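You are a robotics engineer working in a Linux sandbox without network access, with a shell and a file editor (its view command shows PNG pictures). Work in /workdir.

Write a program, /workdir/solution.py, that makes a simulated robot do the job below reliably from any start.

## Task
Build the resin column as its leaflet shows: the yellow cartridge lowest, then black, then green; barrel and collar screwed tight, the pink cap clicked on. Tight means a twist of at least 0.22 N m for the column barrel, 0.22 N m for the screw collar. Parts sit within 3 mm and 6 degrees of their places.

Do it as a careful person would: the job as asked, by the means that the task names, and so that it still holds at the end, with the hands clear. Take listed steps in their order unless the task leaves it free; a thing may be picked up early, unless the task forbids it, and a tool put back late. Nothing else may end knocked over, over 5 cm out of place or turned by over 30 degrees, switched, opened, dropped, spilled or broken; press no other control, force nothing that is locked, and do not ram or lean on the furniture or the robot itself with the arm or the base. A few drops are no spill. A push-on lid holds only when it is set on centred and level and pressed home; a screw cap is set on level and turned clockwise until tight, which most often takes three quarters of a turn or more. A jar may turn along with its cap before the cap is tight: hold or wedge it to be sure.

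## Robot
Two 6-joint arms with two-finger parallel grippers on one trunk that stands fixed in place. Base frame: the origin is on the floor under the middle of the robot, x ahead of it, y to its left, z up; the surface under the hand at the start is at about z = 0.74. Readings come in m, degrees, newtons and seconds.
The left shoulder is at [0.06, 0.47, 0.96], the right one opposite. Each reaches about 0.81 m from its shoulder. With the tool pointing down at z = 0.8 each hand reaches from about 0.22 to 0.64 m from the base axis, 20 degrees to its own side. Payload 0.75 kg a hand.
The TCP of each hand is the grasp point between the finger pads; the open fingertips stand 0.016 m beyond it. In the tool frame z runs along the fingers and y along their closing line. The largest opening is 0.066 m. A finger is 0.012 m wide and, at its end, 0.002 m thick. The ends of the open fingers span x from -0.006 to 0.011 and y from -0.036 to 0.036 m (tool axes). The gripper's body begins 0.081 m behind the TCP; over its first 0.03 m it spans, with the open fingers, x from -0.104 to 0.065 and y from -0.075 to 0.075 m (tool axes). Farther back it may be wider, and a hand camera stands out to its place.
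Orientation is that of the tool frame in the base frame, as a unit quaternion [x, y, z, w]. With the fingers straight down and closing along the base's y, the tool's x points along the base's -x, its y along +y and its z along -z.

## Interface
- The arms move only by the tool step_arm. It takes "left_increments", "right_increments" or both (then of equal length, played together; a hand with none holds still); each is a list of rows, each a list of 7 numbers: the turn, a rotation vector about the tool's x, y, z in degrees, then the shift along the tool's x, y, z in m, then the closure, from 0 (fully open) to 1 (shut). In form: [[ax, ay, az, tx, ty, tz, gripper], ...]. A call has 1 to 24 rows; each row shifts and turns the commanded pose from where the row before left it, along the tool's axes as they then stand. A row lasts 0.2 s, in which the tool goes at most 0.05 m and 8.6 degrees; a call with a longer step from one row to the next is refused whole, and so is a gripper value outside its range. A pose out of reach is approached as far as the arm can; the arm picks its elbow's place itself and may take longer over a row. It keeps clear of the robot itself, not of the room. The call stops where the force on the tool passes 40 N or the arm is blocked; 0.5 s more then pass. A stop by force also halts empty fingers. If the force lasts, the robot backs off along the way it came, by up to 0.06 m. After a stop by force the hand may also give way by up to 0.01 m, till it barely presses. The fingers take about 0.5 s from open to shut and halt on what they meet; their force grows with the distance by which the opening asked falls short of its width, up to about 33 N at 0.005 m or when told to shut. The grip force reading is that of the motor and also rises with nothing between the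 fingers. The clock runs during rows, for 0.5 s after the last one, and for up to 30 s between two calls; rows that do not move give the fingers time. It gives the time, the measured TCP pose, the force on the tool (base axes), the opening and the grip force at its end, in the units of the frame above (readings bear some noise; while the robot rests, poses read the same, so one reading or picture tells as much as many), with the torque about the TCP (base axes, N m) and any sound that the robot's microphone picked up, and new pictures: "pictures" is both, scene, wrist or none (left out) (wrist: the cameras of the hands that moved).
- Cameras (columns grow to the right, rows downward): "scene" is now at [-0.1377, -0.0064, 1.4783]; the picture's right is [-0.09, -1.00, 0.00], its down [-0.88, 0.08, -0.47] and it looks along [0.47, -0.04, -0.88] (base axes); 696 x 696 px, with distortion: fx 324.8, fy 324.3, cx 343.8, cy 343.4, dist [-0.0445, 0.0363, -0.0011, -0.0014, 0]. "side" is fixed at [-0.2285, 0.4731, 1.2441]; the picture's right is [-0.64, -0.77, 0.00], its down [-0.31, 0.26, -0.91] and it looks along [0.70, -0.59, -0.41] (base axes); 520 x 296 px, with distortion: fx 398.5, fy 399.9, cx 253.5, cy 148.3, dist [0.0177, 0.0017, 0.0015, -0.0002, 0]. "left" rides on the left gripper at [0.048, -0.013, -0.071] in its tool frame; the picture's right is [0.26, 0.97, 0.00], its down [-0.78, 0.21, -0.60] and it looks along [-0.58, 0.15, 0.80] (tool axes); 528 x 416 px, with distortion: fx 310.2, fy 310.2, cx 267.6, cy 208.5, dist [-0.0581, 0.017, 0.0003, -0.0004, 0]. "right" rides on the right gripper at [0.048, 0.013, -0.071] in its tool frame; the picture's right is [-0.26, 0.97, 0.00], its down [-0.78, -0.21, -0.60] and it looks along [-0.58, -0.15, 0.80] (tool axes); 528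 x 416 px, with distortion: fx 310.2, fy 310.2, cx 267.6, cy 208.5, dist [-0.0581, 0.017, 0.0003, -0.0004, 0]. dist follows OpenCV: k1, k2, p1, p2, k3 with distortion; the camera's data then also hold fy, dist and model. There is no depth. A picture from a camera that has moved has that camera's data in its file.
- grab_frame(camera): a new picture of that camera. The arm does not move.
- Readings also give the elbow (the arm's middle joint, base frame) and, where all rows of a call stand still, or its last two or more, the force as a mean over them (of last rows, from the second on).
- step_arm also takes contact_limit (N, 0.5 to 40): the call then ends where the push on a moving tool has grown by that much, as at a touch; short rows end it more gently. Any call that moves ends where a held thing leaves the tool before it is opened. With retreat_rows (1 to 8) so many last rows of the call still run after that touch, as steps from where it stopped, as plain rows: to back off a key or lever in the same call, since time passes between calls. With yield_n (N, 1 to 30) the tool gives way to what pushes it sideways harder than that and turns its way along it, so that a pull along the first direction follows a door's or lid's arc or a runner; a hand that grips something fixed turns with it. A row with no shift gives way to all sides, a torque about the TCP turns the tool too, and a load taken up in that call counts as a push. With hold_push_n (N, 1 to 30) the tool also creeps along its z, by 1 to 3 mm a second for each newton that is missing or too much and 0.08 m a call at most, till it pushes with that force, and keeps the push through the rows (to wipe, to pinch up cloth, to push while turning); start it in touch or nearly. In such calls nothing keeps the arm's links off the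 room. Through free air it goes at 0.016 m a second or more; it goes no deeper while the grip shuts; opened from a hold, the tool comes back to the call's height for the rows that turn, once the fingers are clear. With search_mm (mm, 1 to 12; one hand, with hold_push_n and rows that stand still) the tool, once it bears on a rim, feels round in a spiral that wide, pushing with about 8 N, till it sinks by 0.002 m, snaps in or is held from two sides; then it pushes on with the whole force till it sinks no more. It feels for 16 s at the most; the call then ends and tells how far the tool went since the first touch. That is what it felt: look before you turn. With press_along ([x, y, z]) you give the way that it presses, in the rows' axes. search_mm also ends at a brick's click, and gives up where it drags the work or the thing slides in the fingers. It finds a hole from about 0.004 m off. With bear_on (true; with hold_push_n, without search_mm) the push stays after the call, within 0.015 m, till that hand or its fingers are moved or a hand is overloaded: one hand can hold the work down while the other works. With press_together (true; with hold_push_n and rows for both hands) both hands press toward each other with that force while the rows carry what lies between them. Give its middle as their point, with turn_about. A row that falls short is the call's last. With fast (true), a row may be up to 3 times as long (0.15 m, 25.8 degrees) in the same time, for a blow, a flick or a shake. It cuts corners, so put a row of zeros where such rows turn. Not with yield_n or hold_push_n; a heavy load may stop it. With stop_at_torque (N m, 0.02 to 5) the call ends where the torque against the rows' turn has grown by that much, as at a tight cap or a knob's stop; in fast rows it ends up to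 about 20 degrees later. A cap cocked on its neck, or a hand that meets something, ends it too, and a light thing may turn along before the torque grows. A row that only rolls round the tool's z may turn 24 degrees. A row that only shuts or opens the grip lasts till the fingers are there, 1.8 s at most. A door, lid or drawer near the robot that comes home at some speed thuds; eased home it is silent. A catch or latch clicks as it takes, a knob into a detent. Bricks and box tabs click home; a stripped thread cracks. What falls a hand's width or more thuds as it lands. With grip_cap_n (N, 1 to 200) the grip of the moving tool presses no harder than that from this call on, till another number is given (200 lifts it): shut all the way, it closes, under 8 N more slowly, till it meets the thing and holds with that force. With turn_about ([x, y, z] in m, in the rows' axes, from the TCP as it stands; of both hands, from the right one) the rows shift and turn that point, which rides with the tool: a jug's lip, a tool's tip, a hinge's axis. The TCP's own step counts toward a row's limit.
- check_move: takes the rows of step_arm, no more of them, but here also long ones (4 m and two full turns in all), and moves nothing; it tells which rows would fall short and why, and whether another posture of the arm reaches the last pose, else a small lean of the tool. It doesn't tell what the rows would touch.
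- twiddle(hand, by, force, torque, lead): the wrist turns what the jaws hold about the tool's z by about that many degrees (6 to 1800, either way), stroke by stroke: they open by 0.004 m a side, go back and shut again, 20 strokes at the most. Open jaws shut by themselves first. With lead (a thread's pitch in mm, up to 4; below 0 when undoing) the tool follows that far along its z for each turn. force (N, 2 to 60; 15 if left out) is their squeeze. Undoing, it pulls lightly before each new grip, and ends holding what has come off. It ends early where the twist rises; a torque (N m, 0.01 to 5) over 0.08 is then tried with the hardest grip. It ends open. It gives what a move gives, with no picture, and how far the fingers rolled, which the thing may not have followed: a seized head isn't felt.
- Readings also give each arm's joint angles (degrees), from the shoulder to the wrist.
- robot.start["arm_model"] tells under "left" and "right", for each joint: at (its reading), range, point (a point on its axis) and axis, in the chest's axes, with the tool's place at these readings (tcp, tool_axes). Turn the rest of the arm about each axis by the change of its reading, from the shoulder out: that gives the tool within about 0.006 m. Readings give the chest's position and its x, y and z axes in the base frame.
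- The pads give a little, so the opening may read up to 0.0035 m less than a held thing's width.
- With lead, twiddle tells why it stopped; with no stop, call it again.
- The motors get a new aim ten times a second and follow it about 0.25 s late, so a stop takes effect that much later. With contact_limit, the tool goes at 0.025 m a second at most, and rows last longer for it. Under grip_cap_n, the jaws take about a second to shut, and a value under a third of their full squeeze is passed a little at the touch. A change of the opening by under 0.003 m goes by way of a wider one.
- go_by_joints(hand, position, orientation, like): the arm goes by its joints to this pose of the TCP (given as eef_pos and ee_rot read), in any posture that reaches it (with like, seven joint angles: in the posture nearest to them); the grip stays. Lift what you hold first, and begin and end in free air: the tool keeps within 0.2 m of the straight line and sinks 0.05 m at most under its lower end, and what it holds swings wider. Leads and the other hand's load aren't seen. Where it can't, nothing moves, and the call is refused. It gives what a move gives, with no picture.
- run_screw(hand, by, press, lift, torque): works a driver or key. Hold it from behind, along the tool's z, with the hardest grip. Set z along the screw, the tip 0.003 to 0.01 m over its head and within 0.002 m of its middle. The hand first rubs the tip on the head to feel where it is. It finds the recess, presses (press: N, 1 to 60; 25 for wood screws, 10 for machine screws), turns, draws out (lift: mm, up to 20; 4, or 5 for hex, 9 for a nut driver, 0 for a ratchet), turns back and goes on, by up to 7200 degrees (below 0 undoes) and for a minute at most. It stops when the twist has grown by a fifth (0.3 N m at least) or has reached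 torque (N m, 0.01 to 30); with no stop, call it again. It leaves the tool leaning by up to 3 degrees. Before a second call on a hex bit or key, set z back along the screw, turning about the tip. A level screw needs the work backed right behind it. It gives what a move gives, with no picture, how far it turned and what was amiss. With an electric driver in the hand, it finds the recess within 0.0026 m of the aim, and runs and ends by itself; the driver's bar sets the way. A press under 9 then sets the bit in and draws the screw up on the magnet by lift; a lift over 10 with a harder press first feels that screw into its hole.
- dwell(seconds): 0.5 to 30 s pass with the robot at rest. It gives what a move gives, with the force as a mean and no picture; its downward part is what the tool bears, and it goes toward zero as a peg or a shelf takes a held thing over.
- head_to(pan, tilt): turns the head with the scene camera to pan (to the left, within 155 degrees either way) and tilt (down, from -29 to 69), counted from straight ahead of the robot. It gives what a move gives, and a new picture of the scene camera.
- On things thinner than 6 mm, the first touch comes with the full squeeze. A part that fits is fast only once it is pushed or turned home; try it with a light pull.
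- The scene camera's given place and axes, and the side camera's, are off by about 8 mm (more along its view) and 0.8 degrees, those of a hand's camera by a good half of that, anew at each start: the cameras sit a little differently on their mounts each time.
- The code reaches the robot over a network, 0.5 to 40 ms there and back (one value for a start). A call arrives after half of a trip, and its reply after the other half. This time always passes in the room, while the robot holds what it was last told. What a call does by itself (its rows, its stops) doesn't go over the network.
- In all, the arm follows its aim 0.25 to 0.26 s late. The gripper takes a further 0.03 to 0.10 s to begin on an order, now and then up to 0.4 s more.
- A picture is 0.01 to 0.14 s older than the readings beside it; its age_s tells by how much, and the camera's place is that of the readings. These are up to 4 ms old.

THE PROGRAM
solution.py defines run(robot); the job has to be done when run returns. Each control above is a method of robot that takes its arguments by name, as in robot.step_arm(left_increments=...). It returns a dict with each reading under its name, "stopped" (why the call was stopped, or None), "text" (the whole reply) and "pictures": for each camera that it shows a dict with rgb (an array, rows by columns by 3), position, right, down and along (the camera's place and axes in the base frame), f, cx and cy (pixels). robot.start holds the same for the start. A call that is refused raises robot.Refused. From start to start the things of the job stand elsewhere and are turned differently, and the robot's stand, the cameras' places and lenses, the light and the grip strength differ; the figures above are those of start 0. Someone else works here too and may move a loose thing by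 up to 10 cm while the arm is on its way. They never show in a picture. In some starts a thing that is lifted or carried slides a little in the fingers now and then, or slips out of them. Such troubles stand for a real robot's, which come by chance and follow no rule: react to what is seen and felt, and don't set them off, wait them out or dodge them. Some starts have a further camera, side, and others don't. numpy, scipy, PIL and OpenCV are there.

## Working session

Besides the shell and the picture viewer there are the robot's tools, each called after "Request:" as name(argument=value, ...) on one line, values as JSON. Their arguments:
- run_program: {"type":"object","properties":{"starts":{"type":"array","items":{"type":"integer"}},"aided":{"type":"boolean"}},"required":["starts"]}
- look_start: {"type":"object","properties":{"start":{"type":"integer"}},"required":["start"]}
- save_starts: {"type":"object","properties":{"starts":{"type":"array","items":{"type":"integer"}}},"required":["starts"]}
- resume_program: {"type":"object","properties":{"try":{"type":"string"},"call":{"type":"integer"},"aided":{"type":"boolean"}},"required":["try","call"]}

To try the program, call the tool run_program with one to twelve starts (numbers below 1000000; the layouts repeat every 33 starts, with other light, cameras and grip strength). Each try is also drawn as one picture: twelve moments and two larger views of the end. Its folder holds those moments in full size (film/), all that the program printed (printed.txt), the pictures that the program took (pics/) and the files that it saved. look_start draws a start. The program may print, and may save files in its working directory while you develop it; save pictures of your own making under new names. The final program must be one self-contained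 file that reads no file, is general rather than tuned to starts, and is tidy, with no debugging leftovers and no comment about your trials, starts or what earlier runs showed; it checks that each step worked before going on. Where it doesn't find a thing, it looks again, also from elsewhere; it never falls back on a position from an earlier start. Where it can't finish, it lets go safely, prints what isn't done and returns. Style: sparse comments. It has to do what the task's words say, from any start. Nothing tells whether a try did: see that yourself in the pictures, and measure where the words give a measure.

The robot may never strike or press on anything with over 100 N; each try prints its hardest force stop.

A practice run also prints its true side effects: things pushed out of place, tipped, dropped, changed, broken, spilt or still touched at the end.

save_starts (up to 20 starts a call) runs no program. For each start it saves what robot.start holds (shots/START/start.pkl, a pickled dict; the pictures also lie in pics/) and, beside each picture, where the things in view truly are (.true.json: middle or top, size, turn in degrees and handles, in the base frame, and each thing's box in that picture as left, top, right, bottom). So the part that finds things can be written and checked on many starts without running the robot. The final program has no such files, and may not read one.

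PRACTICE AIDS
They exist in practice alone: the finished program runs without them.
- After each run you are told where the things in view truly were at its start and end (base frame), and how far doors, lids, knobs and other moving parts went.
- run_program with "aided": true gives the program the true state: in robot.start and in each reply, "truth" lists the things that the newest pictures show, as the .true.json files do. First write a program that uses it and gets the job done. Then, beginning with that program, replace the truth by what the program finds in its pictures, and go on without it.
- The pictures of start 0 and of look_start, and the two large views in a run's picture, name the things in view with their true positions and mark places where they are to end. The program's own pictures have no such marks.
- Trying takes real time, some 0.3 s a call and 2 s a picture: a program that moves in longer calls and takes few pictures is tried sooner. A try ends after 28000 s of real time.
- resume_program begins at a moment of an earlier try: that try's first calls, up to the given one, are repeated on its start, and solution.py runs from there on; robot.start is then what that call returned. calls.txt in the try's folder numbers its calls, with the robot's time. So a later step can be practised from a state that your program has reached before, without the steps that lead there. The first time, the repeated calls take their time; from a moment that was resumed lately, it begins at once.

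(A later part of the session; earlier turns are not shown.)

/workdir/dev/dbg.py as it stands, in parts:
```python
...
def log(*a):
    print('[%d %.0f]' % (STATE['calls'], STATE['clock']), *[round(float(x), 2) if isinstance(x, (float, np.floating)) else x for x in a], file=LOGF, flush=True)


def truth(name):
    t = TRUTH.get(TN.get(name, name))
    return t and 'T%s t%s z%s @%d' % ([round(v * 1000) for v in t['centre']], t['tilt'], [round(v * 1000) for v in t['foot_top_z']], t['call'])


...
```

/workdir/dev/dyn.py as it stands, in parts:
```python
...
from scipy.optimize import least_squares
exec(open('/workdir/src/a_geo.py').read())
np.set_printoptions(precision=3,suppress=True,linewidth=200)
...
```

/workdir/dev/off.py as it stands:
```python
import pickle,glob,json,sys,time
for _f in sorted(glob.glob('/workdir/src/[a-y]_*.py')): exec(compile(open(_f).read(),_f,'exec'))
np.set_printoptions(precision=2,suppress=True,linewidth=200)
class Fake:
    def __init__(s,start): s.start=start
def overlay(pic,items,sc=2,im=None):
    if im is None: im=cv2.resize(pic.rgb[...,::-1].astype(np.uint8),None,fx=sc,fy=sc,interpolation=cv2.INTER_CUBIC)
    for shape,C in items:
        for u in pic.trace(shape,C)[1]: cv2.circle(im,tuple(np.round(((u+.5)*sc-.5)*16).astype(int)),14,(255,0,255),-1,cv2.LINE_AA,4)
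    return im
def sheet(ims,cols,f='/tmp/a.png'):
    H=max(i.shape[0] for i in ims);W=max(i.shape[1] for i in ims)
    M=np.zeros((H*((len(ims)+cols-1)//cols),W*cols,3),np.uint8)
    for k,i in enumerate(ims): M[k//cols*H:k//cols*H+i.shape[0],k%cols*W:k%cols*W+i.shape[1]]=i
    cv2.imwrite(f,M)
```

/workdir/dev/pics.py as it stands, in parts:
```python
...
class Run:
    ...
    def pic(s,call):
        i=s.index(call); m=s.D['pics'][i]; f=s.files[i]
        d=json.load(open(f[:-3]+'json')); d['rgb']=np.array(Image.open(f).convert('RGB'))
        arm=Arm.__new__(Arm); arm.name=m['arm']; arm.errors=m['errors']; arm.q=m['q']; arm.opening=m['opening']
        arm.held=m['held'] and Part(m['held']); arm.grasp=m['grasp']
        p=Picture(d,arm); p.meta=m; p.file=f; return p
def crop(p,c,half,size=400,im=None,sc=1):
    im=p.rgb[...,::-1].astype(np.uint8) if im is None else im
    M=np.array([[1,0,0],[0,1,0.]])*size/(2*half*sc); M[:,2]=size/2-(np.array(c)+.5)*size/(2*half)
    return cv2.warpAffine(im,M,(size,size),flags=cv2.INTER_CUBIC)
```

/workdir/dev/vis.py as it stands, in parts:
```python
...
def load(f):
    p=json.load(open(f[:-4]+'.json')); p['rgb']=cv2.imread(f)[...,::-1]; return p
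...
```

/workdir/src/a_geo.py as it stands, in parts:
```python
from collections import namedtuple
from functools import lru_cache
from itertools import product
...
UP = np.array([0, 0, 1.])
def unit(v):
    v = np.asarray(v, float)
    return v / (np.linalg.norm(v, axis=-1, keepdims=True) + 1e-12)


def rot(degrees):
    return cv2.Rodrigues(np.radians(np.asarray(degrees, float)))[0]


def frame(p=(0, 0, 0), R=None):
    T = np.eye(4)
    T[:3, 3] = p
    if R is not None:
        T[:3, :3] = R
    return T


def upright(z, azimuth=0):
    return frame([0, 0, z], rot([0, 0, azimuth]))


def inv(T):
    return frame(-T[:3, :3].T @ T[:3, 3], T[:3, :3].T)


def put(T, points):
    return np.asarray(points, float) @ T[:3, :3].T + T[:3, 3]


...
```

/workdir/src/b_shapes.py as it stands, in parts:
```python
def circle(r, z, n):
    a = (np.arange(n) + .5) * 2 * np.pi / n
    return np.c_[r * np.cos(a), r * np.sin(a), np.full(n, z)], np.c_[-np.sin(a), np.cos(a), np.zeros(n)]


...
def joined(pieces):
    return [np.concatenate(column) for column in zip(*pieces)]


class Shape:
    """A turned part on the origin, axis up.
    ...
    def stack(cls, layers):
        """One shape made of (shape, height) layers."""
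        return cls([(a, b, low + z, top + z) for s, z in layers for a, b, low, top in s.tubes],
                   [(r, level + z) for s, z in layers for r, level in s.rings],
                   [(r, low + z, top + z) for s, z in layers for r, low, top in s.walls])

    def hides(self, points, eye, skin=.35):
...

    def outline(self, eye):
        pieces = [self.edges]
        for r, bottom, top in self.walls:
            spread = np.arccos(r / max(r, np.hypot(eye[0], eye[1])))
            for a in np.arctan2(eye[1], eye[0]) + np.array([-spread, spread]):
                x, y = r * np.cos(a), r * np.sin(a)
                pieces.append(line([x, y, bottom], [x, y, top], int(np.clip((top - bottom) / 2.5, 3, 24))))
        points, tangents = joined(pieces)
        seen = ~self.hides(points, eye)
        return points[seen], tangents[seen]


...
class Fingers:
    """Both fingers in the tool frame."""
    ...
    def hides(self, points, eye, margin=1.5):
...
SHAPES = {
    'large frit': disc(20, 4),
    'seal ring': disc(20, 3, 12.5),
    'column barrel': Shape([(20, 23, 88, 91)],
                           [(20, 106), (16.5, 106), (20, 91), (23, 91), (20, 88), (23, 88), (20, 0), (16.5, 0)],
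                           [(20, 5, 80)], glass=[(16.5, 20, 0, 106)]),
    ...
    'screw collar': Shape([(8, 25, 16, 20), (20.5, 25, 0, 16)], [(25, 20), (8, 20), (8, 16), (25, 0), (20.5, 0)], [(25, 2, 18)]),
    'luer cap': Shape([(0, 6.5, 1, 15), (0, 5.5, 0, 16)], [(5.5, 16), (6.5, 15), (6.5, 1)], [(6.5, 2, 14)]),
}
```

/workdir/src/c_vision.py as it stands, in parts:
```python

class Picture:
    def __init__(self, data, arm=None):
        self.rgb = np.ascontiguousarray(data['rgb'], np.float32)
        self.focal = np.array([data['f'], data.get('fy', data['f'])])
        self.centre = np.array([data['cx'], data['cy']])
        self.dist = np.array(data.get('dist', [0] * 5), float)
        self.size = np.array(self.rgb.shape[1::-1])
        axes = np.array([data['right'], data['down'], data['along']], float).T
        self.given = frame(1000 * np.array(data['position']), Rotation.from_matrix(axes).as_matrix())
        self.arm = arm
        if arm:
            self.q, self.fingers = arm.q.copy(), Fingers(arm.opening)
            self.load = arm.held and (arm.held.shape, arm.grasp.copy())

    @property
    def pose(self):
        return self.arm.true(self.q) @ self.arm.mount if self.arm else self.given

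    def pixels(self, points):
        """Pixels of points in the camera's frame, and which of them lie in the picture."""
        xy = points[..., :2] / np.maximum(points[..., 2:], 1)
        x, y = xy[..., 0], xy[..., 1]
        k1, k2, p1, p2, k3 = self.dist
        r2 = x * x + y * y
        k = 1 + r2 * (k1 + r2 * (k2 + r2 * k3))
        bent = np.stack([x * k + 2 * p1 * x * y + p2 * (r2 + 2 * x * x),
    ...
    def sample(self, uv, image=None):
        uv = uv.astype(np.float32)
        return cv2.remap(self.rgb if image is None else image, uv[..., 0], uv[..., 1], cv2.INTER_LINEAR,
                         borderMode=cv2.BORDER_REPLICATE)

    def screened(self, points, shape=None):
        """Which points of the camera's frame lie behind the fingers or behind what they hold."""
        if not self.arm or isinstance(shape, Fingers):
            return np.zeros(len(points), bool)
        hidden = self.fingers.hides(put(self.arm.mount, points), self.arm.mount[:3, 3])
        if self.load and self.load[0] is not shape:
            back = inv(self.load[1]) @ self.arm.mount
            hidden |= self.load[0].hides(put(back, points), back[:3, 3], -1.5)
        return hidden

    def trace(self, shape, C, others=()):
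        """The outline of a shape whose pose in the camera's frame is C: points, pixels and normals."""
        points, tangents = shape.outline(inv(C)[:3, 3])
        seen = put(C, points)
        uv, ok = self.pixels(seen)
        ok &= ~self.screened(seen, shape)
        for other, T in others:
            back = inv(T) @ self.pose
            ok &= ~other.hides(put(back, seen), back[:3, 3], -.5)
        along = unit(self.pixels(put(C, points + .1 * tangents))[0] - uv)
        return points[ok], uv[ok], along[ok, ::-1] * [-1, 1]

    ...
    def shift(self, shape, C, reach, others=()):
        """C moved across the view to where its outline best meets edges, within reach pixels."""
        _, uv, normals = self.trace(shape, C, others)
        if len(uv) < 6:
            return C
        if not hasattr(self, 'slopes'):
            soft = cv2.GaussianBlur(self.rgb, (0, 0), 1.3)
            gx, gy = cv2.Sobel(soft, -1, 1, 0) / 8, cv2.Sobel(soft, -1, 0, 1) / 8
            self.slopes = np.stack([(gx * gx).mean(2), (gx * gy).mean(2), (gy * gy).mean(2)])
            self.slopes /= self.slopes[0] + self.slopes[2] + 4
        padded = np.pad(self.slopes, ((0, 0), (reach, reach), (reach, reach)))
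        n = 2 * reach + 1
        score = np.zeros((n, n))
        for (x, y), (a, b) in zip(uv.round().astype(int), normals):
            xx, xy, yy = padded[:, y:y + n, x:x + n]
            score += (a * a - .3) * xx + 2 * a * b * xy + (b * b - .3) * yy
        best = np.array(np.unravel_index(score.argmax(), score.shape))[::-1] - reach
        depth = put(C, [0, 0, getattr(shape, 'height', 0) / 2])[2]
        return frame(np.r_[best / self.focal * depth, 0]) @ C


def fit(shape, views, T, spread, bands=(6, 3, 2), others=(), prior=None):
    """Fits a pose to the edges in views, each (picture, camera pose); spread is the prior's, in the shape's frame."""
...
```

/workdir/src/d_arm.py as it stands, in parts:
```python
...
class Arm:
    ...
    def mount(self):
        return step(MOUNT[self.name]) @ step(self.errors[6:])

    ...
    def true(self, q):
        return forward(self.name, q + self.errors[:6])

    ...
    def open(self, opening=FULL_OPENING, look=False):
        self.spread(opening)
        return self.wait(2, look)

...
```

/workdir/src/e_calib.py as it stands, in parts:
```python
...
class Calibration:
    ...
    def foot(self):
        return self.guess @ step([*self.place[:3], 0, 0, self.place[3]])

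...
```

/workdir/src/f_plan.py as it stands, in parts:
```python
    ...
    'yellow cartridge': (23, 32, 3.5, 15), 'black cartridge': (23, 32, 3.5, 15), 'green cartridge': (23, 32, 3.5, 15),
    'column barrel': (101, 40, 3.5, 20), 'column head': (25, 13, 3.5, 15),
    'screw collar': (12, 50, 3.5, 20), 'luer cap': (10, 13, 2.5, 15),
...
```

View /tmp/a.png

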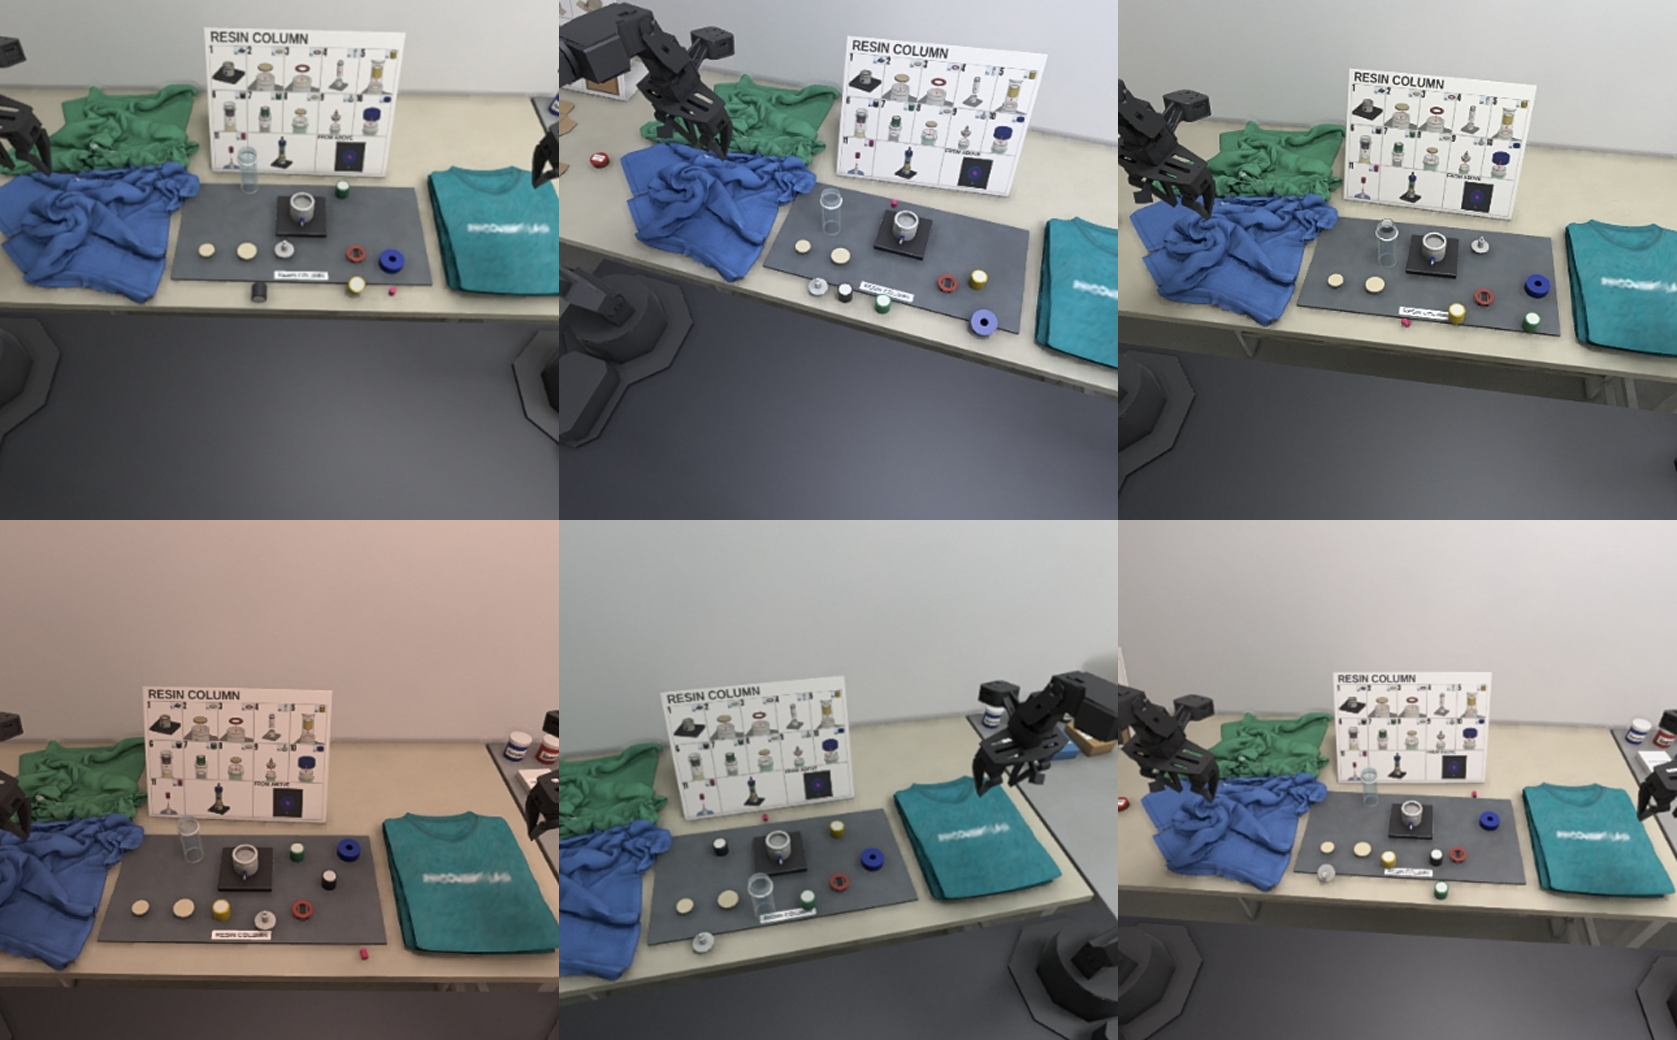

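```bash
cd /workdir && cat runs/020_start33/printed.txt | cut -c1-600; grep -n "stroke\|twist\|plan\|column \[" runs/020_start33/log.txt | cut -c1-230 | awk 'NR<75'
```

```text
Setback('the column barrel does not get tight')
21:[32 93] plan large frit right Move(cost=np.float64(21.626909328323862), arm=None, tilt=20, azimuth=60, spot=False, turn=np.float64(46.62944004617701), sweep=0)
33:[60 139] plan seal ring right Move(cost=np.float64(21.870693810605182), arm=None, tilt=10, azimuth=45, spot=False, turn=np.float64(46.62944004617701), sweep=0)
45:[84 176] plan column barrel left Move(cost=np.float64(96.49091740032979), arm=None, tilt=30, azimuth=-30, spot=False, turn=np.float64(-20.93338167813262), sweep=60)
55:[102 211] stroke 30.0 -0.15 [-0.85  1.39 57.46  0.14 -0.2 ] [0.0, -0.24, -0.02] [-1.6, 1.0, 0.7] 39.0 T[470, -30, 858] t0 z[805, 911] @102 74.0 -90.0
56:[103 214] stroke 60.0 -0.35 [-0.56  1.7  56.84  0.07 -0.36] [-0.1, -0.12, 0.03] [-9.1, 8.7, -2.9] 39.0 T[470, -30, 858] t0 z[805, 911] @103 44.0 -90.0
57:[109 226] stroke 90.0 -0.09 [-0.55  0.6  56.45  0.08 -0.29] [-0.08, -0.22, 0.04] [-5.6, 5.7, -2.5] 39.4 T[470, -30, 858] t0 z[805, 911] @109 12.0 -90.0
58:[110 229] stroke 120.0 -0.23 [-0.33  0.67 56.13 -0.16 -0.23] [-0.06, -0.15, 0.05] [-7.2, 7.7, -2.5] 39.4 T[470, -30, 858] t0 z[805, 911] @110 -18.0 -90.0
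59:[114 239] stroke 150.0 -0.04 [-0.93  0.49 56.07 -0.03 -0.13] [-0.12, -0.27, 0.03] [-3.8, 3.5, -4.3] 39.5 T[470, -30, 858] t0 z[805, 911] @114 -48.0 -90.0
60:[115 242] stroke 180.0 -0.22 [-1.51  1.36 55.51  0.15 -0.56] [0.24, -0.07, 0.03] [1.0, -1.0, -0.5] 39.5 T[470, -30, 857] t0 z[804, 910] @115 -79.0 -90.0
61:[119 252] stroke 210.0 0.02 [-1.03  0.19 54.7   0.13 -0.25] [-0.02, -0.2, 0.02] [-4.4, 4.6, -5.2] 39.0 T[470, -29, 857] t0 z[804, 910] @119 -107.0 -90.0
62:[120 254] stroke 240.0 -0.45 [-1.34  0.83 54.5   0.03 -0.32] [0.09, 0.09, -0.1] [3.5, -2.7, 0.3] 39.0 T[470, -30, 857] t0 z[804, 910] @120 -138.0 -90.0
63:[126 266] stroke 270.0 -0.32 [-0.67  0.31 55.59 -0.1  -0.06] [-0.06, -0.34, 0.03] [-6.0, 6.4, -5.0] 39.2 T[470, -29, 857] t0 z[804, 910] @126 -169.0 -90.0
64:[127 269] stroke 300.0 -0.12 [-1.43  1.08 55.1   0.12 -0.34] [-0.09, -0.26, 0.08] [-10.0, 8.5, -6.5] 39.2 T[470, -29, 857] t0 z[804, 910] @127 161.0 -90.0
65:[134 282] stroke 330.0 -0.32 [-1.04  0.23 55.05  0.   -0.29] [-0.08, -0.3, 0.08] [-5.0, 4.4, -4.1] 39.5 T[470, -29, 857] t0 z[804, 910] @134 130.0 -90.0
66:[135 285] stroke 360.0 -0.47 [-1.57  0.51 54.88  0.07 -0.4 ] [-0.18, -0.18, 0.1] [-10.2, 9.8, -4.9] 39.5 T[470, -30, 857] t0 z[804, 910] @135 100.0 -90.0
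67:[139 295] stroke 390.0 -0.28 [-1.07  0.25 55.21  0.04 -0.23] [-0.13, -0.2, -0.05] [-7.1, 8.9, -5.3] 39.3 T[470, -29, 856] t0 z[803, 909] @139 69.0 -90.0
68:[140 298] stroke 420.0 -0.33 [-1.68  0.36 54.54  0.2  -0.29] [-0.02, 0.18, -0.06] [-5.3, 4.5, -3.2] 39.3 T[470, -29, 856] t0 z[803, 909] @140 40.0 -90.0
69:[143 306] stroke 450.0 -0.12 [-0.74  0.19 54.67  0.01 -0.04] [-0.06, -0.28, 0.03] [-5.0, 6.0, -0.1] 39.0 T[470, -29, 856] t0 z[803, 909] @143 9.0 -90.0
70:[144 309] stroke 480.0 -0.14 [-1.18  0.66 54.49  0.01 -0.23] [-0.01, -0.13, 0.05] [-4.6, 6.0, -1.8] 39.0 T[470, -30, 856] t0 z[803, 909] @144 -22.0 -90.0
71:[148 319] stroke 510.0 0.14 [-0.89  0.65 53.23  0.17 -0.33] [-0.15, -0.31, 0.04] [-5.3, 6.0, -5.0] 39.8 T[470, -29, 855] t0 z[802, 909] @148 -52.0 -90.0
72:[149 322] stroke 540.0 -0.33 [-1.37  1.17 53.18  0.18 -0.58] [-0.17, -0.19, 0.1] [-11.2, 9.6, -5.6] 39.8 T[470, -30, 855] t0 z[802, 908] @149 -83.0 -90.0
73:[155 334] stroke 570.0 -0.12 [-0.99  0.37 52.74  0.17 -0.26] [-0.1, -0.28, 0.07] [-5.8, 4.3, -0.5] 39.3 T[470, -30, 855] t0 z[802, 908] @155 -113.0 -90.0
74:[156 336] stroke 600.0 -0.21 [-1.07  0.59 52.49 -0.07 -0.35] [-0.1, -0.26, 0.11] [-7.4, 7.1, -4.6] 39.3 T[470, -29, 855] t0 z[802, 908] @156 -143.0 -90.0
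75:[160 346] stroke 630.0 0.16 [-1.5   0.88 53.28  0.29 -0.32] [-0.11, -0.29, 0.05] [-4.4, 4.9, -4.5] 39.0 T[470, -29, 855] t0 z[802, 908] @160 -173.0 -90.0
76:[161 349] stroke 660.0 -0.46 [-1.77  1.07 52.66  0.19 -0.35] [-0.02, -0.09, 0.0] [-6.6, 6.6, -3.8] 39.1 T[470, -29, 855] t0 z[802, 908] @161 156.0 -90.0
77:[166 360] stroke 690.0 0.02 [-1.12  0.72 53.27 -0.02 -0.29] [0.09, -0.16, 0.03] [-3.3, 4.5, -3.0] 39.3 T[470, -29, 855] t0 z[802, 908] @166 124.0 -90.0
78:[167 363] stroke 720.0 -0.29 [-1.6   1.28 53.03  0.09 -0.45] [-0.15, -0.23, 0.06] [-10.2, 10.3, -4.5] 39.3 T[470, -29, 855] t0 z[802, 908] @167 94.0 -90.0
79:[172 374] stroke 750.0 1.03 [-1.1  -1.12 52.24  0.3   0.48] [-0.08, 0.33, 0.11] [3.7, -3.2, 0.8] 39.6 T[470, -29, 854] t0 z[801, 907] @172 85.0 -90.0
80:[173 377] stroke 780.0 0.11 [-1.34 -0.51 50.32  0.2  -0.11] [-0.01, 0.22, -0.04] [1.5, -2.1, -1.6] 39.1 T[470, -29, 854] t0 z[801, 907] @173 84.0 -90.0
81:[177 387] stroke 810.0 0.81 [-1.22 -0.58 50.62  0.28  0.28] [-0.05, -0.16, 0.16] [-1.4, -0.5, -1.8] 39.4 T[470, -29, 854] t0 z[801, 907] @177 83.0 -91.0
82:[180 390] twist 0.25 0.22 [-1.46  0.13 50.61  0.24  0.08] [-0.26, -0.22, 0.19] [-1.0, 0.5, 4.1] 38.9 T[470, -29, 854] t0 z[801, 907] @180 83.0 -91.0
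83:[182 392] twist 0.35 0.32 [-1.4   0.33 50.5   0.23  0.05] [-0.11, 0.33, 0.11] [7.5, -7.6, 7.8] 38.9 T[470, -29, 854] t0 z[801, 907] @182 83.0 -91.0
84:[184 394] twist 0.4 0.46 [-1.13  0.35 50.52  0.09  0.03] [-0.07, 0.24, 0.23] [4.3, -3.2, 7.9] 38.9 T[470, -29, 854] t0 z[801, 907] @184 83.0 -91.0
85:[186 397] twist 0.4 0.62 [-0.79  0.21 50.53 -0.04  0.11] [-0.13, 0.28, 0.09] [6.1, -6.1, 8.1] 38.9 T[470, -29, 854] t0 z[801, 907] @186 83.0 -91.0
86:[189 401] stroke 840.0 0.15 [-2.49  1.2  50.3   0.59 -0.31] [-0.18, -0.15, 0.18] [-10.4, 9.8, -8.0] 39.4 T[470, -29, 855] t0 z[802, 908] @189 83.0 -91.0
87:[192 404] twist 0.25 0.48 [-1.91  1.89 50.11  0.18 -0.53] [-0.02, 0.37, -0.04] [6.6, -7.2, 10.4] 38.9 T[470, -29, 855] t0 z[802, 908] @192 83.0 -91.0
88:[194 407] twist 0.35 0.62 [-1.56  2.22 49.62  0.04 -0.52] [0.16, 0.37, 0.07] [7.4, -7.1, 10.4] 38.8 T[470, -29, 854] t0 z[801, 907] @194 83.0 -91.0
89:[196 409] twist 0.4 1.05 [-1.81  2.31 49.57  0.1  -0.53] [0.18, 0.35, 0.13] [8.2, -7.4, 10.4] 38.8 T[470, -29, 854] t0 z[801, 907] @196 83.0 -91.0
90:[198 411] twist 0.4 1.19 [-1.98  2.53 49.77  0.02 -0.65] [-0.39, 0.13, 0.3] [-2.1, 2.5, 5.0] 38.8 T[470, -29, 854] t0 z[801, 907] @198 82.0 -91.0
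91:[205 424] stroke 870.0 0.82 [-0.69 -1.18 51.24  0.23  0.41] [0.18, -0.07, 0.17] [-0.2, 0.7, -0.3] 39.4 T[470, -28, 854] t0 z[801, 907] @205 82.0 -91.0
92:[208 427] twist 0.25 0.28 [-1.38 -0.5  51.48  0.4   0.12] [-0.12, 0.0, 0.14] [-0.7, 0.6, 6.4] 39.1 T[470, -28, 854] t0 z[801, 907] @208 82.0 -91.0
93:[210 429] twist 0.35 0.43 [-1.33 -0.44 51.47  0.37  0.09] [-0.05, 0.34, 0.16] [4.9, -5.2, 8.6] 39.1 T[470, -28, 854] t0 z[801, 907] @210 82.0 -91.0
94:[212 432] twist 0.4 0.53 [-1.32 -0.37 51.57  0.37  0.06] [-0.27, 0.07, 0.21] [-0.4, 1.5, 5.1] 39.1 T[470, -28, 854] t0 z[801, 908] @212 82.0 -91.0
95:[214 434] twist 0.4 0.67 [-1.4  -0.26 51.46  0.34  0.03] [-0.18, 0.3, 0.13] [3.5, -4.4, 7.3] 39.1 T[470, -28, 854] t0 z[801, 907] @214 82.0 -91.0
96:[217 439] stroke 900.0 0.46 [-2.15 -1.14 51.73  0.37 -0.03] [-0.1, -0.06, 0.13] [-8.0, 6.7, -6.2] 39.2 T[470, -28, 855] t0 z[801, 908] @217 81.0 -91.0
97:[223 451] stroke 930.0 1.41 [ 1.77 -2.65 51.66  0.    0.78] [-0.17, -0.2, 0.22] [-0.4, 0.2, -3.2] 39.0 T[470, -28, 854] t0 z[801, 907] @223 81.0 -91.0
98:[226 454] twist 0.25 0.23 [ 1.49 -3.37 51.82 -0.11  0.76] [0.14, -0.11, 0.23] [0.8, -1.1, 7.4] 38.6 T[469, -29, 854] t0 z[801, 907] @226 80.0 -92.0
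99:[228 457] twist 0.35 0.24 [ 1.36 -3.32 51.72 -0.11  0.76] [0.07, 0.27, 0.25] [4.9, -5.3, 9.4] 38.6 T[469, -29, 854] t0 z[801, 907] @228 80.0 -92.0
100:[230 459] twist 0.4 0.37 [ 1.72 -3.25 51.64 -0.25  0.74] [0.1, 0.34, 0.15] [7.1, -7.4, 11.5] 38.6 T[469, -29, 854] t0 z[801, 907] @230 80.0 -92.0
101:[232 461] twist 0.4 0.47 [ 1.72 -3.18 51.73 -0.25  0.7 ] [-0.04, 0.25, 0.15] [3.8, -4.1, 9.0] 38.6 T[469, -29, 854] t0 z[801, 907] @232 79.0 -92.0
102:[235 466] stroke 960.0 -0.7 [ -6.51 -13.62  53.41   0.09   0.61] [-0.05, 0.08, 0.03] [3.1, -6.2, -1.0] 37.2 T[460, -30, 856] t2 z[802, 910] @235 69.0 -102.0
103:[239 476] stroke 990.0 -0.07 [-1.71 -4.03 51.43  0.22  0.16] [-0.1, -0.26, 0.11] [-1.9, -0.2, -0.3] 39.2 T[459, -34, 854] t0 z[801, 907] @239 69.0 -102.0
104:[240 479] stroke 1020.0 0.48 [-5.45 -3.24 50.46  0.84 -0.08] [0.05, 0.21, 0.06] [-2.1, -1.1, -3.6] 39.3 T[459, -34, 854] t0 z[801, 908] @240 69.0 -102.0
105:[244 489] stroke 1050.0 -0.98 [-10.51 -23.1   52.52  -0.05   1.06] [-0.2, -0.12, 0.13] [0.9, -8.3, -0.6] 37.7 T[440, -39, 855] t0 z[801, 908] @244 51.0 -120.0
106:[245 492] stroke 1080.0 -1.05 [-12.68 -24.27  58.45   0.3    1.  ] [-0.13, -0.12, 0.13] [-8.6, 2.9, -2.2] 32.2 T[439, -31, 859] t6 z[804, 915] @245 46.0 -125.0
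```

```bash
cd /workdir && cat > dev/case.py <<'E'
exec(open('/workdir/dev/pics.py').read())
TN = {'yellow cartridge': 'resin cartridge', 'black cartridge': 'carbon cartridge', 'green cartridge': 'guard cartridge'}
CASES=(4,7,11,12,13,17,20,22,23,25,28,30)
class Case(Run):
    def __init__(s,start):
        Run.__init__(s,f'021_start{start}'); s.foot=s.D['foot']; s.truth=s.D['truth']
        c=s.truth['column foot']['centre']; s.true_foot=frame([c[0]*1000,c[1]*1000,748]); s.to=s.foot@inv(s.true_foot)
        f=glob.glob(f'/workdir/runs/{s.name}/pics/00[1-9]_scene.png')[0]
        s.scene_data=json.load(open(f[:-3]+'json')); s.scene_data['rgb']=np.array(Image.open(f).convert('RGB'))
    def views(s,tag):
        out=[]
        for l in s.log:
            if tag in l:
                p=s.pic(int(l[1:].split()[0])); p.arm.errors=s.D['errors'][p.arm.name=='right']; out.append(p)
        return out
    def pose(s,name):
        t=s.truth[TN.get(name,name)]; c=np.array(t['centre'])*1000
        R=rot([0,0,180])@rot([0,t['tilt'],0]) if t['tilt']<80 else rot([0,0,t['yaw']+90])@rot([0,90,0])
        return s.to@frame(c,R if t['tilt']>5 else np.eye(3))@upright(-SHAPES[name].height/2)
E
cat > /tmp/v.py <<'E'
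exec(open('/workdir/dev/case.py').read())
for st in CASES:
    c=Case(st); print(st, 'bias', c.to[:3,3]+c.to[:3,:3]@c.true_foot[:3,3]-c.true_foot[:3,3], [(k[:8],v['tilt'],v['yaw']) for k,v in c.truth.items() if v.get('tilt',0)>5])
    grid=put(c.foot,[[x,y,0] for x in range(-150,100,10) for y in range(-260,261,10)])
    out=[]
    for p in c.views('calib')[::3]+c.views('survey'):
        P=put(inv(p.pose),grid); uv,ok=p.pixels(P); ok&=~p.screened(P)
        out.append(p.arm.name[0]+str(np.median(p.sample(uv[ok][None])[0],0).astype(int)))
    p=Picture(c.scene_data); P=put(inv(p.pose),grid); uv,ok=p.pixels(P)
    print('   ',*sorted(out,key=lambda s:s[0]),'scene',np.median(p.sample(uv[ok][None])[0],0))
E
python /tmp/v.py
```

```text
4 bias [ 1.44  1.71 -1.68] [('resin ca', 21, -163.0), ('carbon c', 90, 91.0)]
    l[84 85 92] l[105 107 116] l[ 96  97 104] l[ 97  99 106] l[101 102 110] r[84 82 81] r[88 85 84] r[87 85 84] r[94 92 91] r[96 93 93] r[89 86 86] scene [ 97.78 101.46 105.02]
7 bias [ 1.78 -3.69 -0.18] [('screw co', 18, -130.0)]
    l[104 109 118] l[109 114 124] l[ 93  98 107] l[106 111 121] l[107 112 122] r[103 106 114] r[ 95  97 105] r[ 95  98 106] r[ 98 101 109] r[ 96  98 105] r[ 90  93 100] scene [105.84 112.72 124.21]
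11 bias [ 5.51  5.64 -0.83] [('luer cap', 90, -38.0)]
    l[86 89 94] l[105 109 115] l[89 92 97] l[88 91 95] l[100 104 110] r[84 87 90] r[90 91 94] r[89 92 94] r[89 92 95] r[87 88 93] r[88 91 95] scene [102.53 108.38 112.78]
12 bias [ 2.66 -2.05  0.57] [('column h', 26, -126.0)]
    l[87 86 90] l[101 100 104] l[82 82 85] l[95 95 99] l[87 87 90] r[71 73 75] r[78 80 82] r[76 77 80] r[79 80 84] r[69 69 72] r[80 82 85] scene [ 96.09  96.72 102.38]
13 bias [-0.22  3.4   0.36] [('luer cap', 90, -79.0)]
    l[78 78 80] l[85 85 88] l[81 81 83] l[91 90 92] l[83 84 85] r[82 84 86] r[84 86 87] r[92 95 96] r[78 80 82] r[76 78 81] r[80 83 84] scene [86.05 76.62 74.62]
17 bias [3.21 1.53 1.28] [('carbon c', 90, 90.0)]
    l[85 87 88] l[106 109 111] l[ 97 100 102] l[95 97 99] l[ 96  99 100] r[79 81 81] r[80 82 82] r[85 87 86] r[79 81 81] r[80 82 82] r[84 87 86] scene [84.74 85.91 86.06]
20 bias [ 4.08  4.25 -0.79] [('luer cap', 90, -90.0)]
    l[74 79 82] l[80 85 88] l[84 88 92] l[77 82 85] l[80 84 88] r[70 72 74] r[78 79 80] r[72 75 76] r[87 89 93] r[88 91 94] r[82 84 86] scene [80.34 84.98 88.3 ]
22 bias [-4.21 -0.36 -0.38] [('guard ca', 90, -87.0)]
    l[ 92  96 100] l[89 94 99] l[86 90 94] l[102 106 111] l[ 93  98 103] r[85 84 85] r[83 83 83] r[94 94 95] r[97 97 97] r[83 82 84] r[94 93 94] scene [91.62 94.69 98.65]
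23 bias [-0.11 -5.19 -2.03] [('carbon c', 90, -86.0), ('column h', 30, 120.0)]
    l[87 89 94] l[91 92 97] l[87 89 94] l[ 98 100 104] l[90 91 96] r[86 78 76] r[91 82 80] r[92 82 80] r[89 80 78] r[88 79 78] r[97 87 85] scene [ 99.91 101.69 103.81]
25 bias [-0.86  4.02 -2.05] [('screw co', 12, -69.0)]
    l[105 105 107] l[119 119 121] l[92 94 96] l[111 111 114] l[107 109 110] r[100  99  97] r[92 90 88] r[98 96 94] r[96 94 92] r[94 92 89] r[93 91 89] scene [101.3  102.2  101.03]
28 bias [-1.57  6.79 -0.48] [('column h', 47, 136.0), ('luer cap', 90, 89.0)]
    l[103 102 104] l[121 120 123] l[110 109 110] l[127 125 126] l[120 118 119] r[102  99  99] r[100  97  97] r[99 97 97] r[104 101 102] r[97 94 95] r[104 102 101] scene [108.46 108.95 112.44]
30 bias [-3.61  1.68  1.87] [('guard ca', 90, 82.0), ('column h', 25, 144.0)]
    l[80 83 86] l[ 95  98 104] l[90 93 99] l[103 105 111] l[83 86 91] r[80 85 88] r[81 85 88] r[84 89 92] r[78 83 86] r[79 83 87] r[80 85 88] scene [ 97.26  97.12 101.34]
```

```bash
cd /workdir && cat > /tmp/v.py <<'E'
exec(open('/workdir/dev/case.py').read())
from collections import defaultdict
S=defaultdict(list)
def feat(rgb,grey):
    l=np.log((rgb+6)/(grey+6)); return np.c_[l[:,0]-l[:,1], l[:,2]-(l[:,0]+l[:,1])/2, l.mean(1)]
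def samp(p,W,grey,shape=None,T=None):
    P=put(inv(p.pose),W); uv,ok=p.pixels(P); ok&=~p.screened(P)
    if shape is not None:
        back=inv(T)@p.pose; ok&=~shape.hides(put(inv(T),W),back[:3,3])
    return feat(p.sample(uv[ok][None])[0],grey) if ok.any() else np.zeros((0,3))
for st in CASES:
    c=Case(st); V=c.views('survey'); grid=put(c.foot,[[x,y,0] for x in range(-150,100,10) for y in range(-260,261,10)])
    G=[]
    for p in V:
        P=put(inv(p.pose),grid); uv,ok=p.pixels(P); ok&=~p.screened(P); G.append(np.median(p.sample(uv[ok][None])[0],0))
    for p,g in zip(V,G):
        S['board'].append(samp(p,grid,g)); S['table'].append(samp(p,put(c.foot,[[-200,y,-8] for y in range(-250,250,10)]),g))
        S['plate'].append(samp(p,put(c.foot,[[-40,y,16] for y in (-45,-40,-35,35,40,45)]),g))
        S['foot rim'].append(samp(p,put(c.foot,circle(22.5,58,20)[0]),g))
    for n,sh in SHAPES.items():
        if c.truth[TN.get(n,n)]['tilt']>5: continue
        T,a=fit(sh,[(p,p.pose) for p in V],c.pose(n),[3,3,1,.1,.1,.01],(4,3,2))
        if st in (4,7): print(st,n,(T-c.pose(n))[:3,3],a)
        if a<.4: continue
        for p,g in zip(V,G):
            for b,r,lo,hi in sh.bulk:
                if hi-lo<2: continue
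                rr=(b+r)/2 if b else .6*r
                S[n+' top%d'%hi].append(samp(p,put(T,circle(rr if n!='column head' or r!=20 else 14,hi,20)[0]),g,sh,T))
                if hi-lo>8:
                    pts=circle(r,(lo+hi)/2,30)[0]; e=put(inv(T),p.pose[:3,3]); pts=pts[(unit(e-pts)*unit(pts*[1,1,0])).sum(1)>.3]
                    if len(pts): S[n+' side%d'%hi].append(samp(p,put(T,pts),g,sh,T))
for k,v in S.items():
    v=np.concatenate(v)
    if len(v): print('%-26s'%k,len(v),np.percentile(v,10,0),np.median(v,0),np.percentile(v,90,0))
E
python /tmp/v.py
```

```text
4 large frit [-0.23 -0.75 -0.39] 0.835039396302463
4 seal ring [-1.08 -0.01 -0.31] 0.8108045584520627
4 column barrel [-0.11 -0.19  0.49] 0.7028760302566119
4 green cartridge [-0.89 -0.54  0.66] 0.6925034057096263
4 small frit [-0.67  0.27 -1.11] 0.8694851938990034
4 column head [-0.54 -0.24  0.48] 0.7435522851984938
4 screw collar [-1.81 -0.07  0.55] 0.8372010755033705
4 luer cap [-0.78 -0.5  -0.12] 0.577108494498708
7 large frit [ 0.04  0.08 -1.68] 0.8141897163708418
7 seal ring [-1.17 -0.15 -0.5 ] 0.7778020116128322
7 column barrel [ 0.14  0.25 -0.73] 0.7877091548999031
7 yellow cartridge [-1.66 -0.38 -0.02] 0.7248719679840885
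7 black cartridge [-0.05  0.65 -0.46] 0.7947748094706223
7 green cartridge [-0.2  -0.27  0.67] 0.7326969214155474
7 small frit [-0.24  0.36 -1.4 ] 0.8274416295422989
7 column head [ 0.71  0.64 -1.13] 0.8205237025223202
7 luer cap [ 1.16  0.15 -1.53] 0.799287672480682
board                      61163 [-0.01 -0.06 -0.45] [ 0. -0. -0.] [0.04 0.01 0.21]
table                      889 [ 0.06 -0.18  0.3 ] [ 0.07 -0.16  0.58] [ 0.08 -0.13  0.73]
plate                      297 [ 0.03 -0.05 -0.63] [ 0.04 -0.03 -0.5 ] [ 0.06 -0.02 -0.2 ]
foot rim                   1062 [ 0.03 -0.08  0.61] [ 0.04 -0.07  0.73] [ 0.04 -0.05  0.8 ]
large frit top4            987 [ 0.08 -0.25  0.52] [ 0.09 -0.24  0.63] [ 0.1  -0.23  0.67]
seal ring top3             799 [ 0.71 -0.58 -0.3 ] [ 0.76 -0.54 -0.1 ] [ 0.79 -0.5   0.01]
column barrel top91        779 [-0.02 -0.08  0.35] [ 0.02 -0.05  0.53] [ 0.04 -0.01  0.74]
column barrel top106       735 [-0.07 -0.06  0.16] [-0.01 -0.02  0.37] [0.01 0.03 0.61]
column barrel side106      406 [-0.07 -0.07 -0.05] [-0.03 -0.    0.12] [-0.    0.05  0.45]
green cartridge side28     277 [-0.66 -0.16 -1.12] [-0.55 -0.05 -0.73] [-0.27 -0.02 -0.47]
green cartridge top30      646 [ 0.01 -0.09  0.65] [ 0.04 -0.08  0.79] [ 0.04 -0.07  0.89]
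small frit top4            727 [ 0.09 -0.26  0.42] [ 0.09 -0.24  0.58] [ 0.1  -0.23  0.68]
column head side10         61 [ 0.03 -0.09 -0.94] [ 0.04 -0.07 -0.49] [ 0.05 -0.05  0.01]
column head top13          430 [ 0.03 -0.08  0.36] [ 0.04 -0.07  0.62] [ 0.05 -0.06  0.73]
column head top33          378 [ 0.03 -0.09  0.2 ] [ 0.04 -0.07  0.49] [ 0.05 -0.06  0.65]
column head side33         162 [ 0.04 -0.11 -0.14] [ 0.04 -0.09  0.12] [ 0.05 -0.07  0.31]
column head top41          491 [ 0.02 -0.08  0.36] [ 0.04 -0.07  0.57] [ 0.04 -0.04  0.76]
screw collar top20         575 [-0.19  0.48 -0.18] [-0.14  0.74 -0.06] [-0.05  0.85  0.14]
screw collar side16        217 [-0.27  0.5  -1.44] [-0.16  0.74 -1.16] [-0.07  0.94 -0.81]
luer cap side15            203 [ 0.48 -0.14 -1.01] [ 0.93 -0.06 -0.61] [ 1.15 -0.02 -0.32]
luer cap top16             506 [ 0.56 -0.09  0.09] [ 0.99 -0.05  0.26] [ 1.07 -0.03  0.6 ]
yellow cartridge top30     798 [ 0.03 -0.1   0.65] [ 0.04 -0.08  0.79] [ 0.05 -0.06  0.88]
yellow cartridge side28    307 [ 0.15 -1.33 -0.81] [ 0.16 -1.11 -0.49] [ 0.18 -0.78 -0.21]
black cartridge side28     235 [-0.01 -0.08 -1.46] [ 0.03  0.   -1.17] [ 0.06  0.04 -0.73]
black cartridge top30      589 [ 0.03 -0.09  0.65] [ 0.04 -0.08  0.8 ] [ 0.04 -0.07  0.87]
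```

```bash
cd /workdir && cp -r src /workdir/dev/src_020 && python - <<'E'
import re
s=open('src/a_geo.py').read()
s=s.replace("from functools import lru_cache","from functools import cached_property, lru_cache")
open('src/a_geo.py','w').write(s)

s=open('src/b_shapes.py').read()
s=s.replace('''    def outline(self, eye):
        pieces = [self.edges]
''','''    @cached_property
    def skin(self):
        """Points on the solid surface, and their normals."""
        pieces = []
        for bore, radius, bottom, top in self.tubes:
            for r, (z, side) in product(np.linspace(bore, radius, 4)[1:3], ((top, 1), (bottom, -1))):
                pieces.append((circle(r, z, 10)[0], np.tile(side * UP, (10, 1))))
            for z in np.linspace(bottom, top, int(top - bottom) // 7 + 2)[1:-1]:
                pieces.append((circle(radius, z, 20)[0], circle(1, 0, 20)[0]))
        return joined(pieces)

    @cached_property
    def rims(self):
        return np.concatenate([circle(t[1], z, 12)[0] for t in self.bulk for z in t[2:]])

    def outline(self, eye):
        pieces = [self.edges]
''',1)
s=s.replace("""    'luer cap': Shape([(0, 6.5, 1, 15), (0, 5.5, 0, 16)], [(5.5, 16), (6.5, 15), (6.5, 1)], [(6.5, 2, 14)]),""",
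"""    'luer cap': Shape([(0, 6.5, 8, 15), (3.3, 6.5, 1, 8), (0, 5.5, 8, 16), (3.3, 5.5, 0, 8)],
                      [(6.5, 15), (5.5, 16), (6.5, 10.5), (6.5, 1), (3.3, 0)], [(6.5, 2, 14)]),""")
open('src/b_shapes.py','w').write(s)

s=open('src/c_vision.py').read()
s=s.replace('''

class Picture:''','''

# Middle and half range of red over green, blue over both, and lightness: logarithms, against the board's grey.
PAINTS = {
    'white': ([.03, -.06, .6], [.1, .09, .75]), 'cream': ([.09, -.26, .6], [.08, .08, .6]),
    'red': ([.8, -.55, -.2], [.4, .27, 1]), 'pink': ([1, -.05, -.1], [.7, .27, 1.3]),
    'yellow': ([.18, -1.2, -.2], [.22, .75, 1.2]), 'green': ([-.6, -.08, -.5], [.45, .25, 1.1]),
    'blue': ([-.15, .8, -.5], [.27, .5, 1.3]), 'black': ([.02, 0, -1.5], [.18, .2, .95]),
}


class Picture:''',1)
s=s.replace('''    def screened(self, points, shape=None):''','''    @cached_property
    def tones(self):
        r, g, b = np.log((self.rgb + 6) / (self.arm.grey + 6)).transpose(2, 0, 1)
        return np.dstack([r - g, b - (r + g) / 2, (r + g + b) / 3]).astype(np.float32)

    def painted(self, uv, paint):
        middle, half = PAINTS[paint]
        return np.exp(-(((self.sample(uv, self.tones) - middle) / half) ** 4).sum(-1))

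    def shows(self, points, shape=None, others=()):
        """Pixels of points in the camera's frame, and which of them nothing hides."""
        uv, ok = self.pixels(points)
        ok[ok] = ~self.screened(points[ok], shape)
        for other, T in others:
            back = inv(T) @ self.pose
            ok[ok] = ~other.hides(put(back, points[ok]), back[:3, 3], -.5)
        return uv, ok

    def screened(self, points, shape=None):''',1)
s=s.replace('''        seen = put(C, points)
        uv, ok = self.pixels(seen)
        ok &= ~self.screened(seen, shape)
        for other, T in others:
            back = inv(T) @ self.pose
            ok &= ~other.hides(put(back, seen), back[:3, 3], -.5)
''','''        uv, ok = self.shows(put(C, points), shape, others)
''')
s=s.replace('''    @property
    def pose(self):
        return self.arm.true(self.q) @ self.arm.mount if self.arm else self.given
''','''    @cached_property
    def pose(self):
        return self.arm.true(self.q) @ self.mount if self.arm else self.given
''')
s=s.replace("self.q, self.fingers = arm.q.copy(), Fingers(arm.opening)","self.q, self.mount, self.fingers = arm.q.copy(), arm.mount, Fingers(arm.opening)")
s=s.replace("self.fingers.hides(put(self.arm.mount, points), self.arm.mount[:3, 3])","self.fingers.hides(put(self.mount, points), self.mount[:3, 3])")
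s=s.replace("back = inv(self.load[1]) @ self.arm.mount","back = inv(self.load[1]) @ self.mount")
s=s.replace('''        if not hasattr(self, 'slopes'):
            soft = cv2.GaussianBlur(self.rgb, (0, 0), 1.3)
            gx, gy = cv2.Sobel(soft, -1, 1, 0) / 8, cv2.Sobel(soft, -1, 0, 1) / 8
            self.slopes = np.stack([(gx * gx).mean(2), (gx * gy).mean(2), (gy * gy).mean(2)])
            self.slopes /= self.slopes[0] + self.slopes[2] + 4
        padded = np.pad(self.slopes, ((0, 0), (reach, reach), (reach, reach)))
''','''        padded = np.pad(slopes(self.rgb, 1.3), ((0, 0), (reach, reach), (reach, reach)))
''')
s=s.replace('''

class Picture:''','''

def slopes(rgb, blur):
    """The products xx, xy and yy of the colour gradient, so scaled that faint edges count too."""
    soft = cv2.GaussianBlur(rgb, (0, 0), blur)
    gx, gy = cv2.Sobel(soft, -1, 1, 0) / 8, cv2.Sobel(soft, -1, 0, 1) / 8
    products = np.stack([(gx * gx).mean(2), (gx * gy).mean(2), (gy * gy).mean(2)])
    return products / (products[0] + products[2] + 4)


class Picture:''',1)
open('src/c_vision.py','w').write(s)
E
cat > /tmp/v.py <<'E'
exec(open('/workdir/dev/case.py').read())
ims=[]
for st in (11,13,20,28):
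    c=Case(st)
    for p in c.views('close luer'):
        uv,ok=p.pixels(put(inv(p.pose),put(c.pose('luer cap'),[0,0,8])))
        ims.append(crop(p,uv,32,300))
sheet(ims,6)
E
python /tmp/v.py
```

```text
(no output)
```

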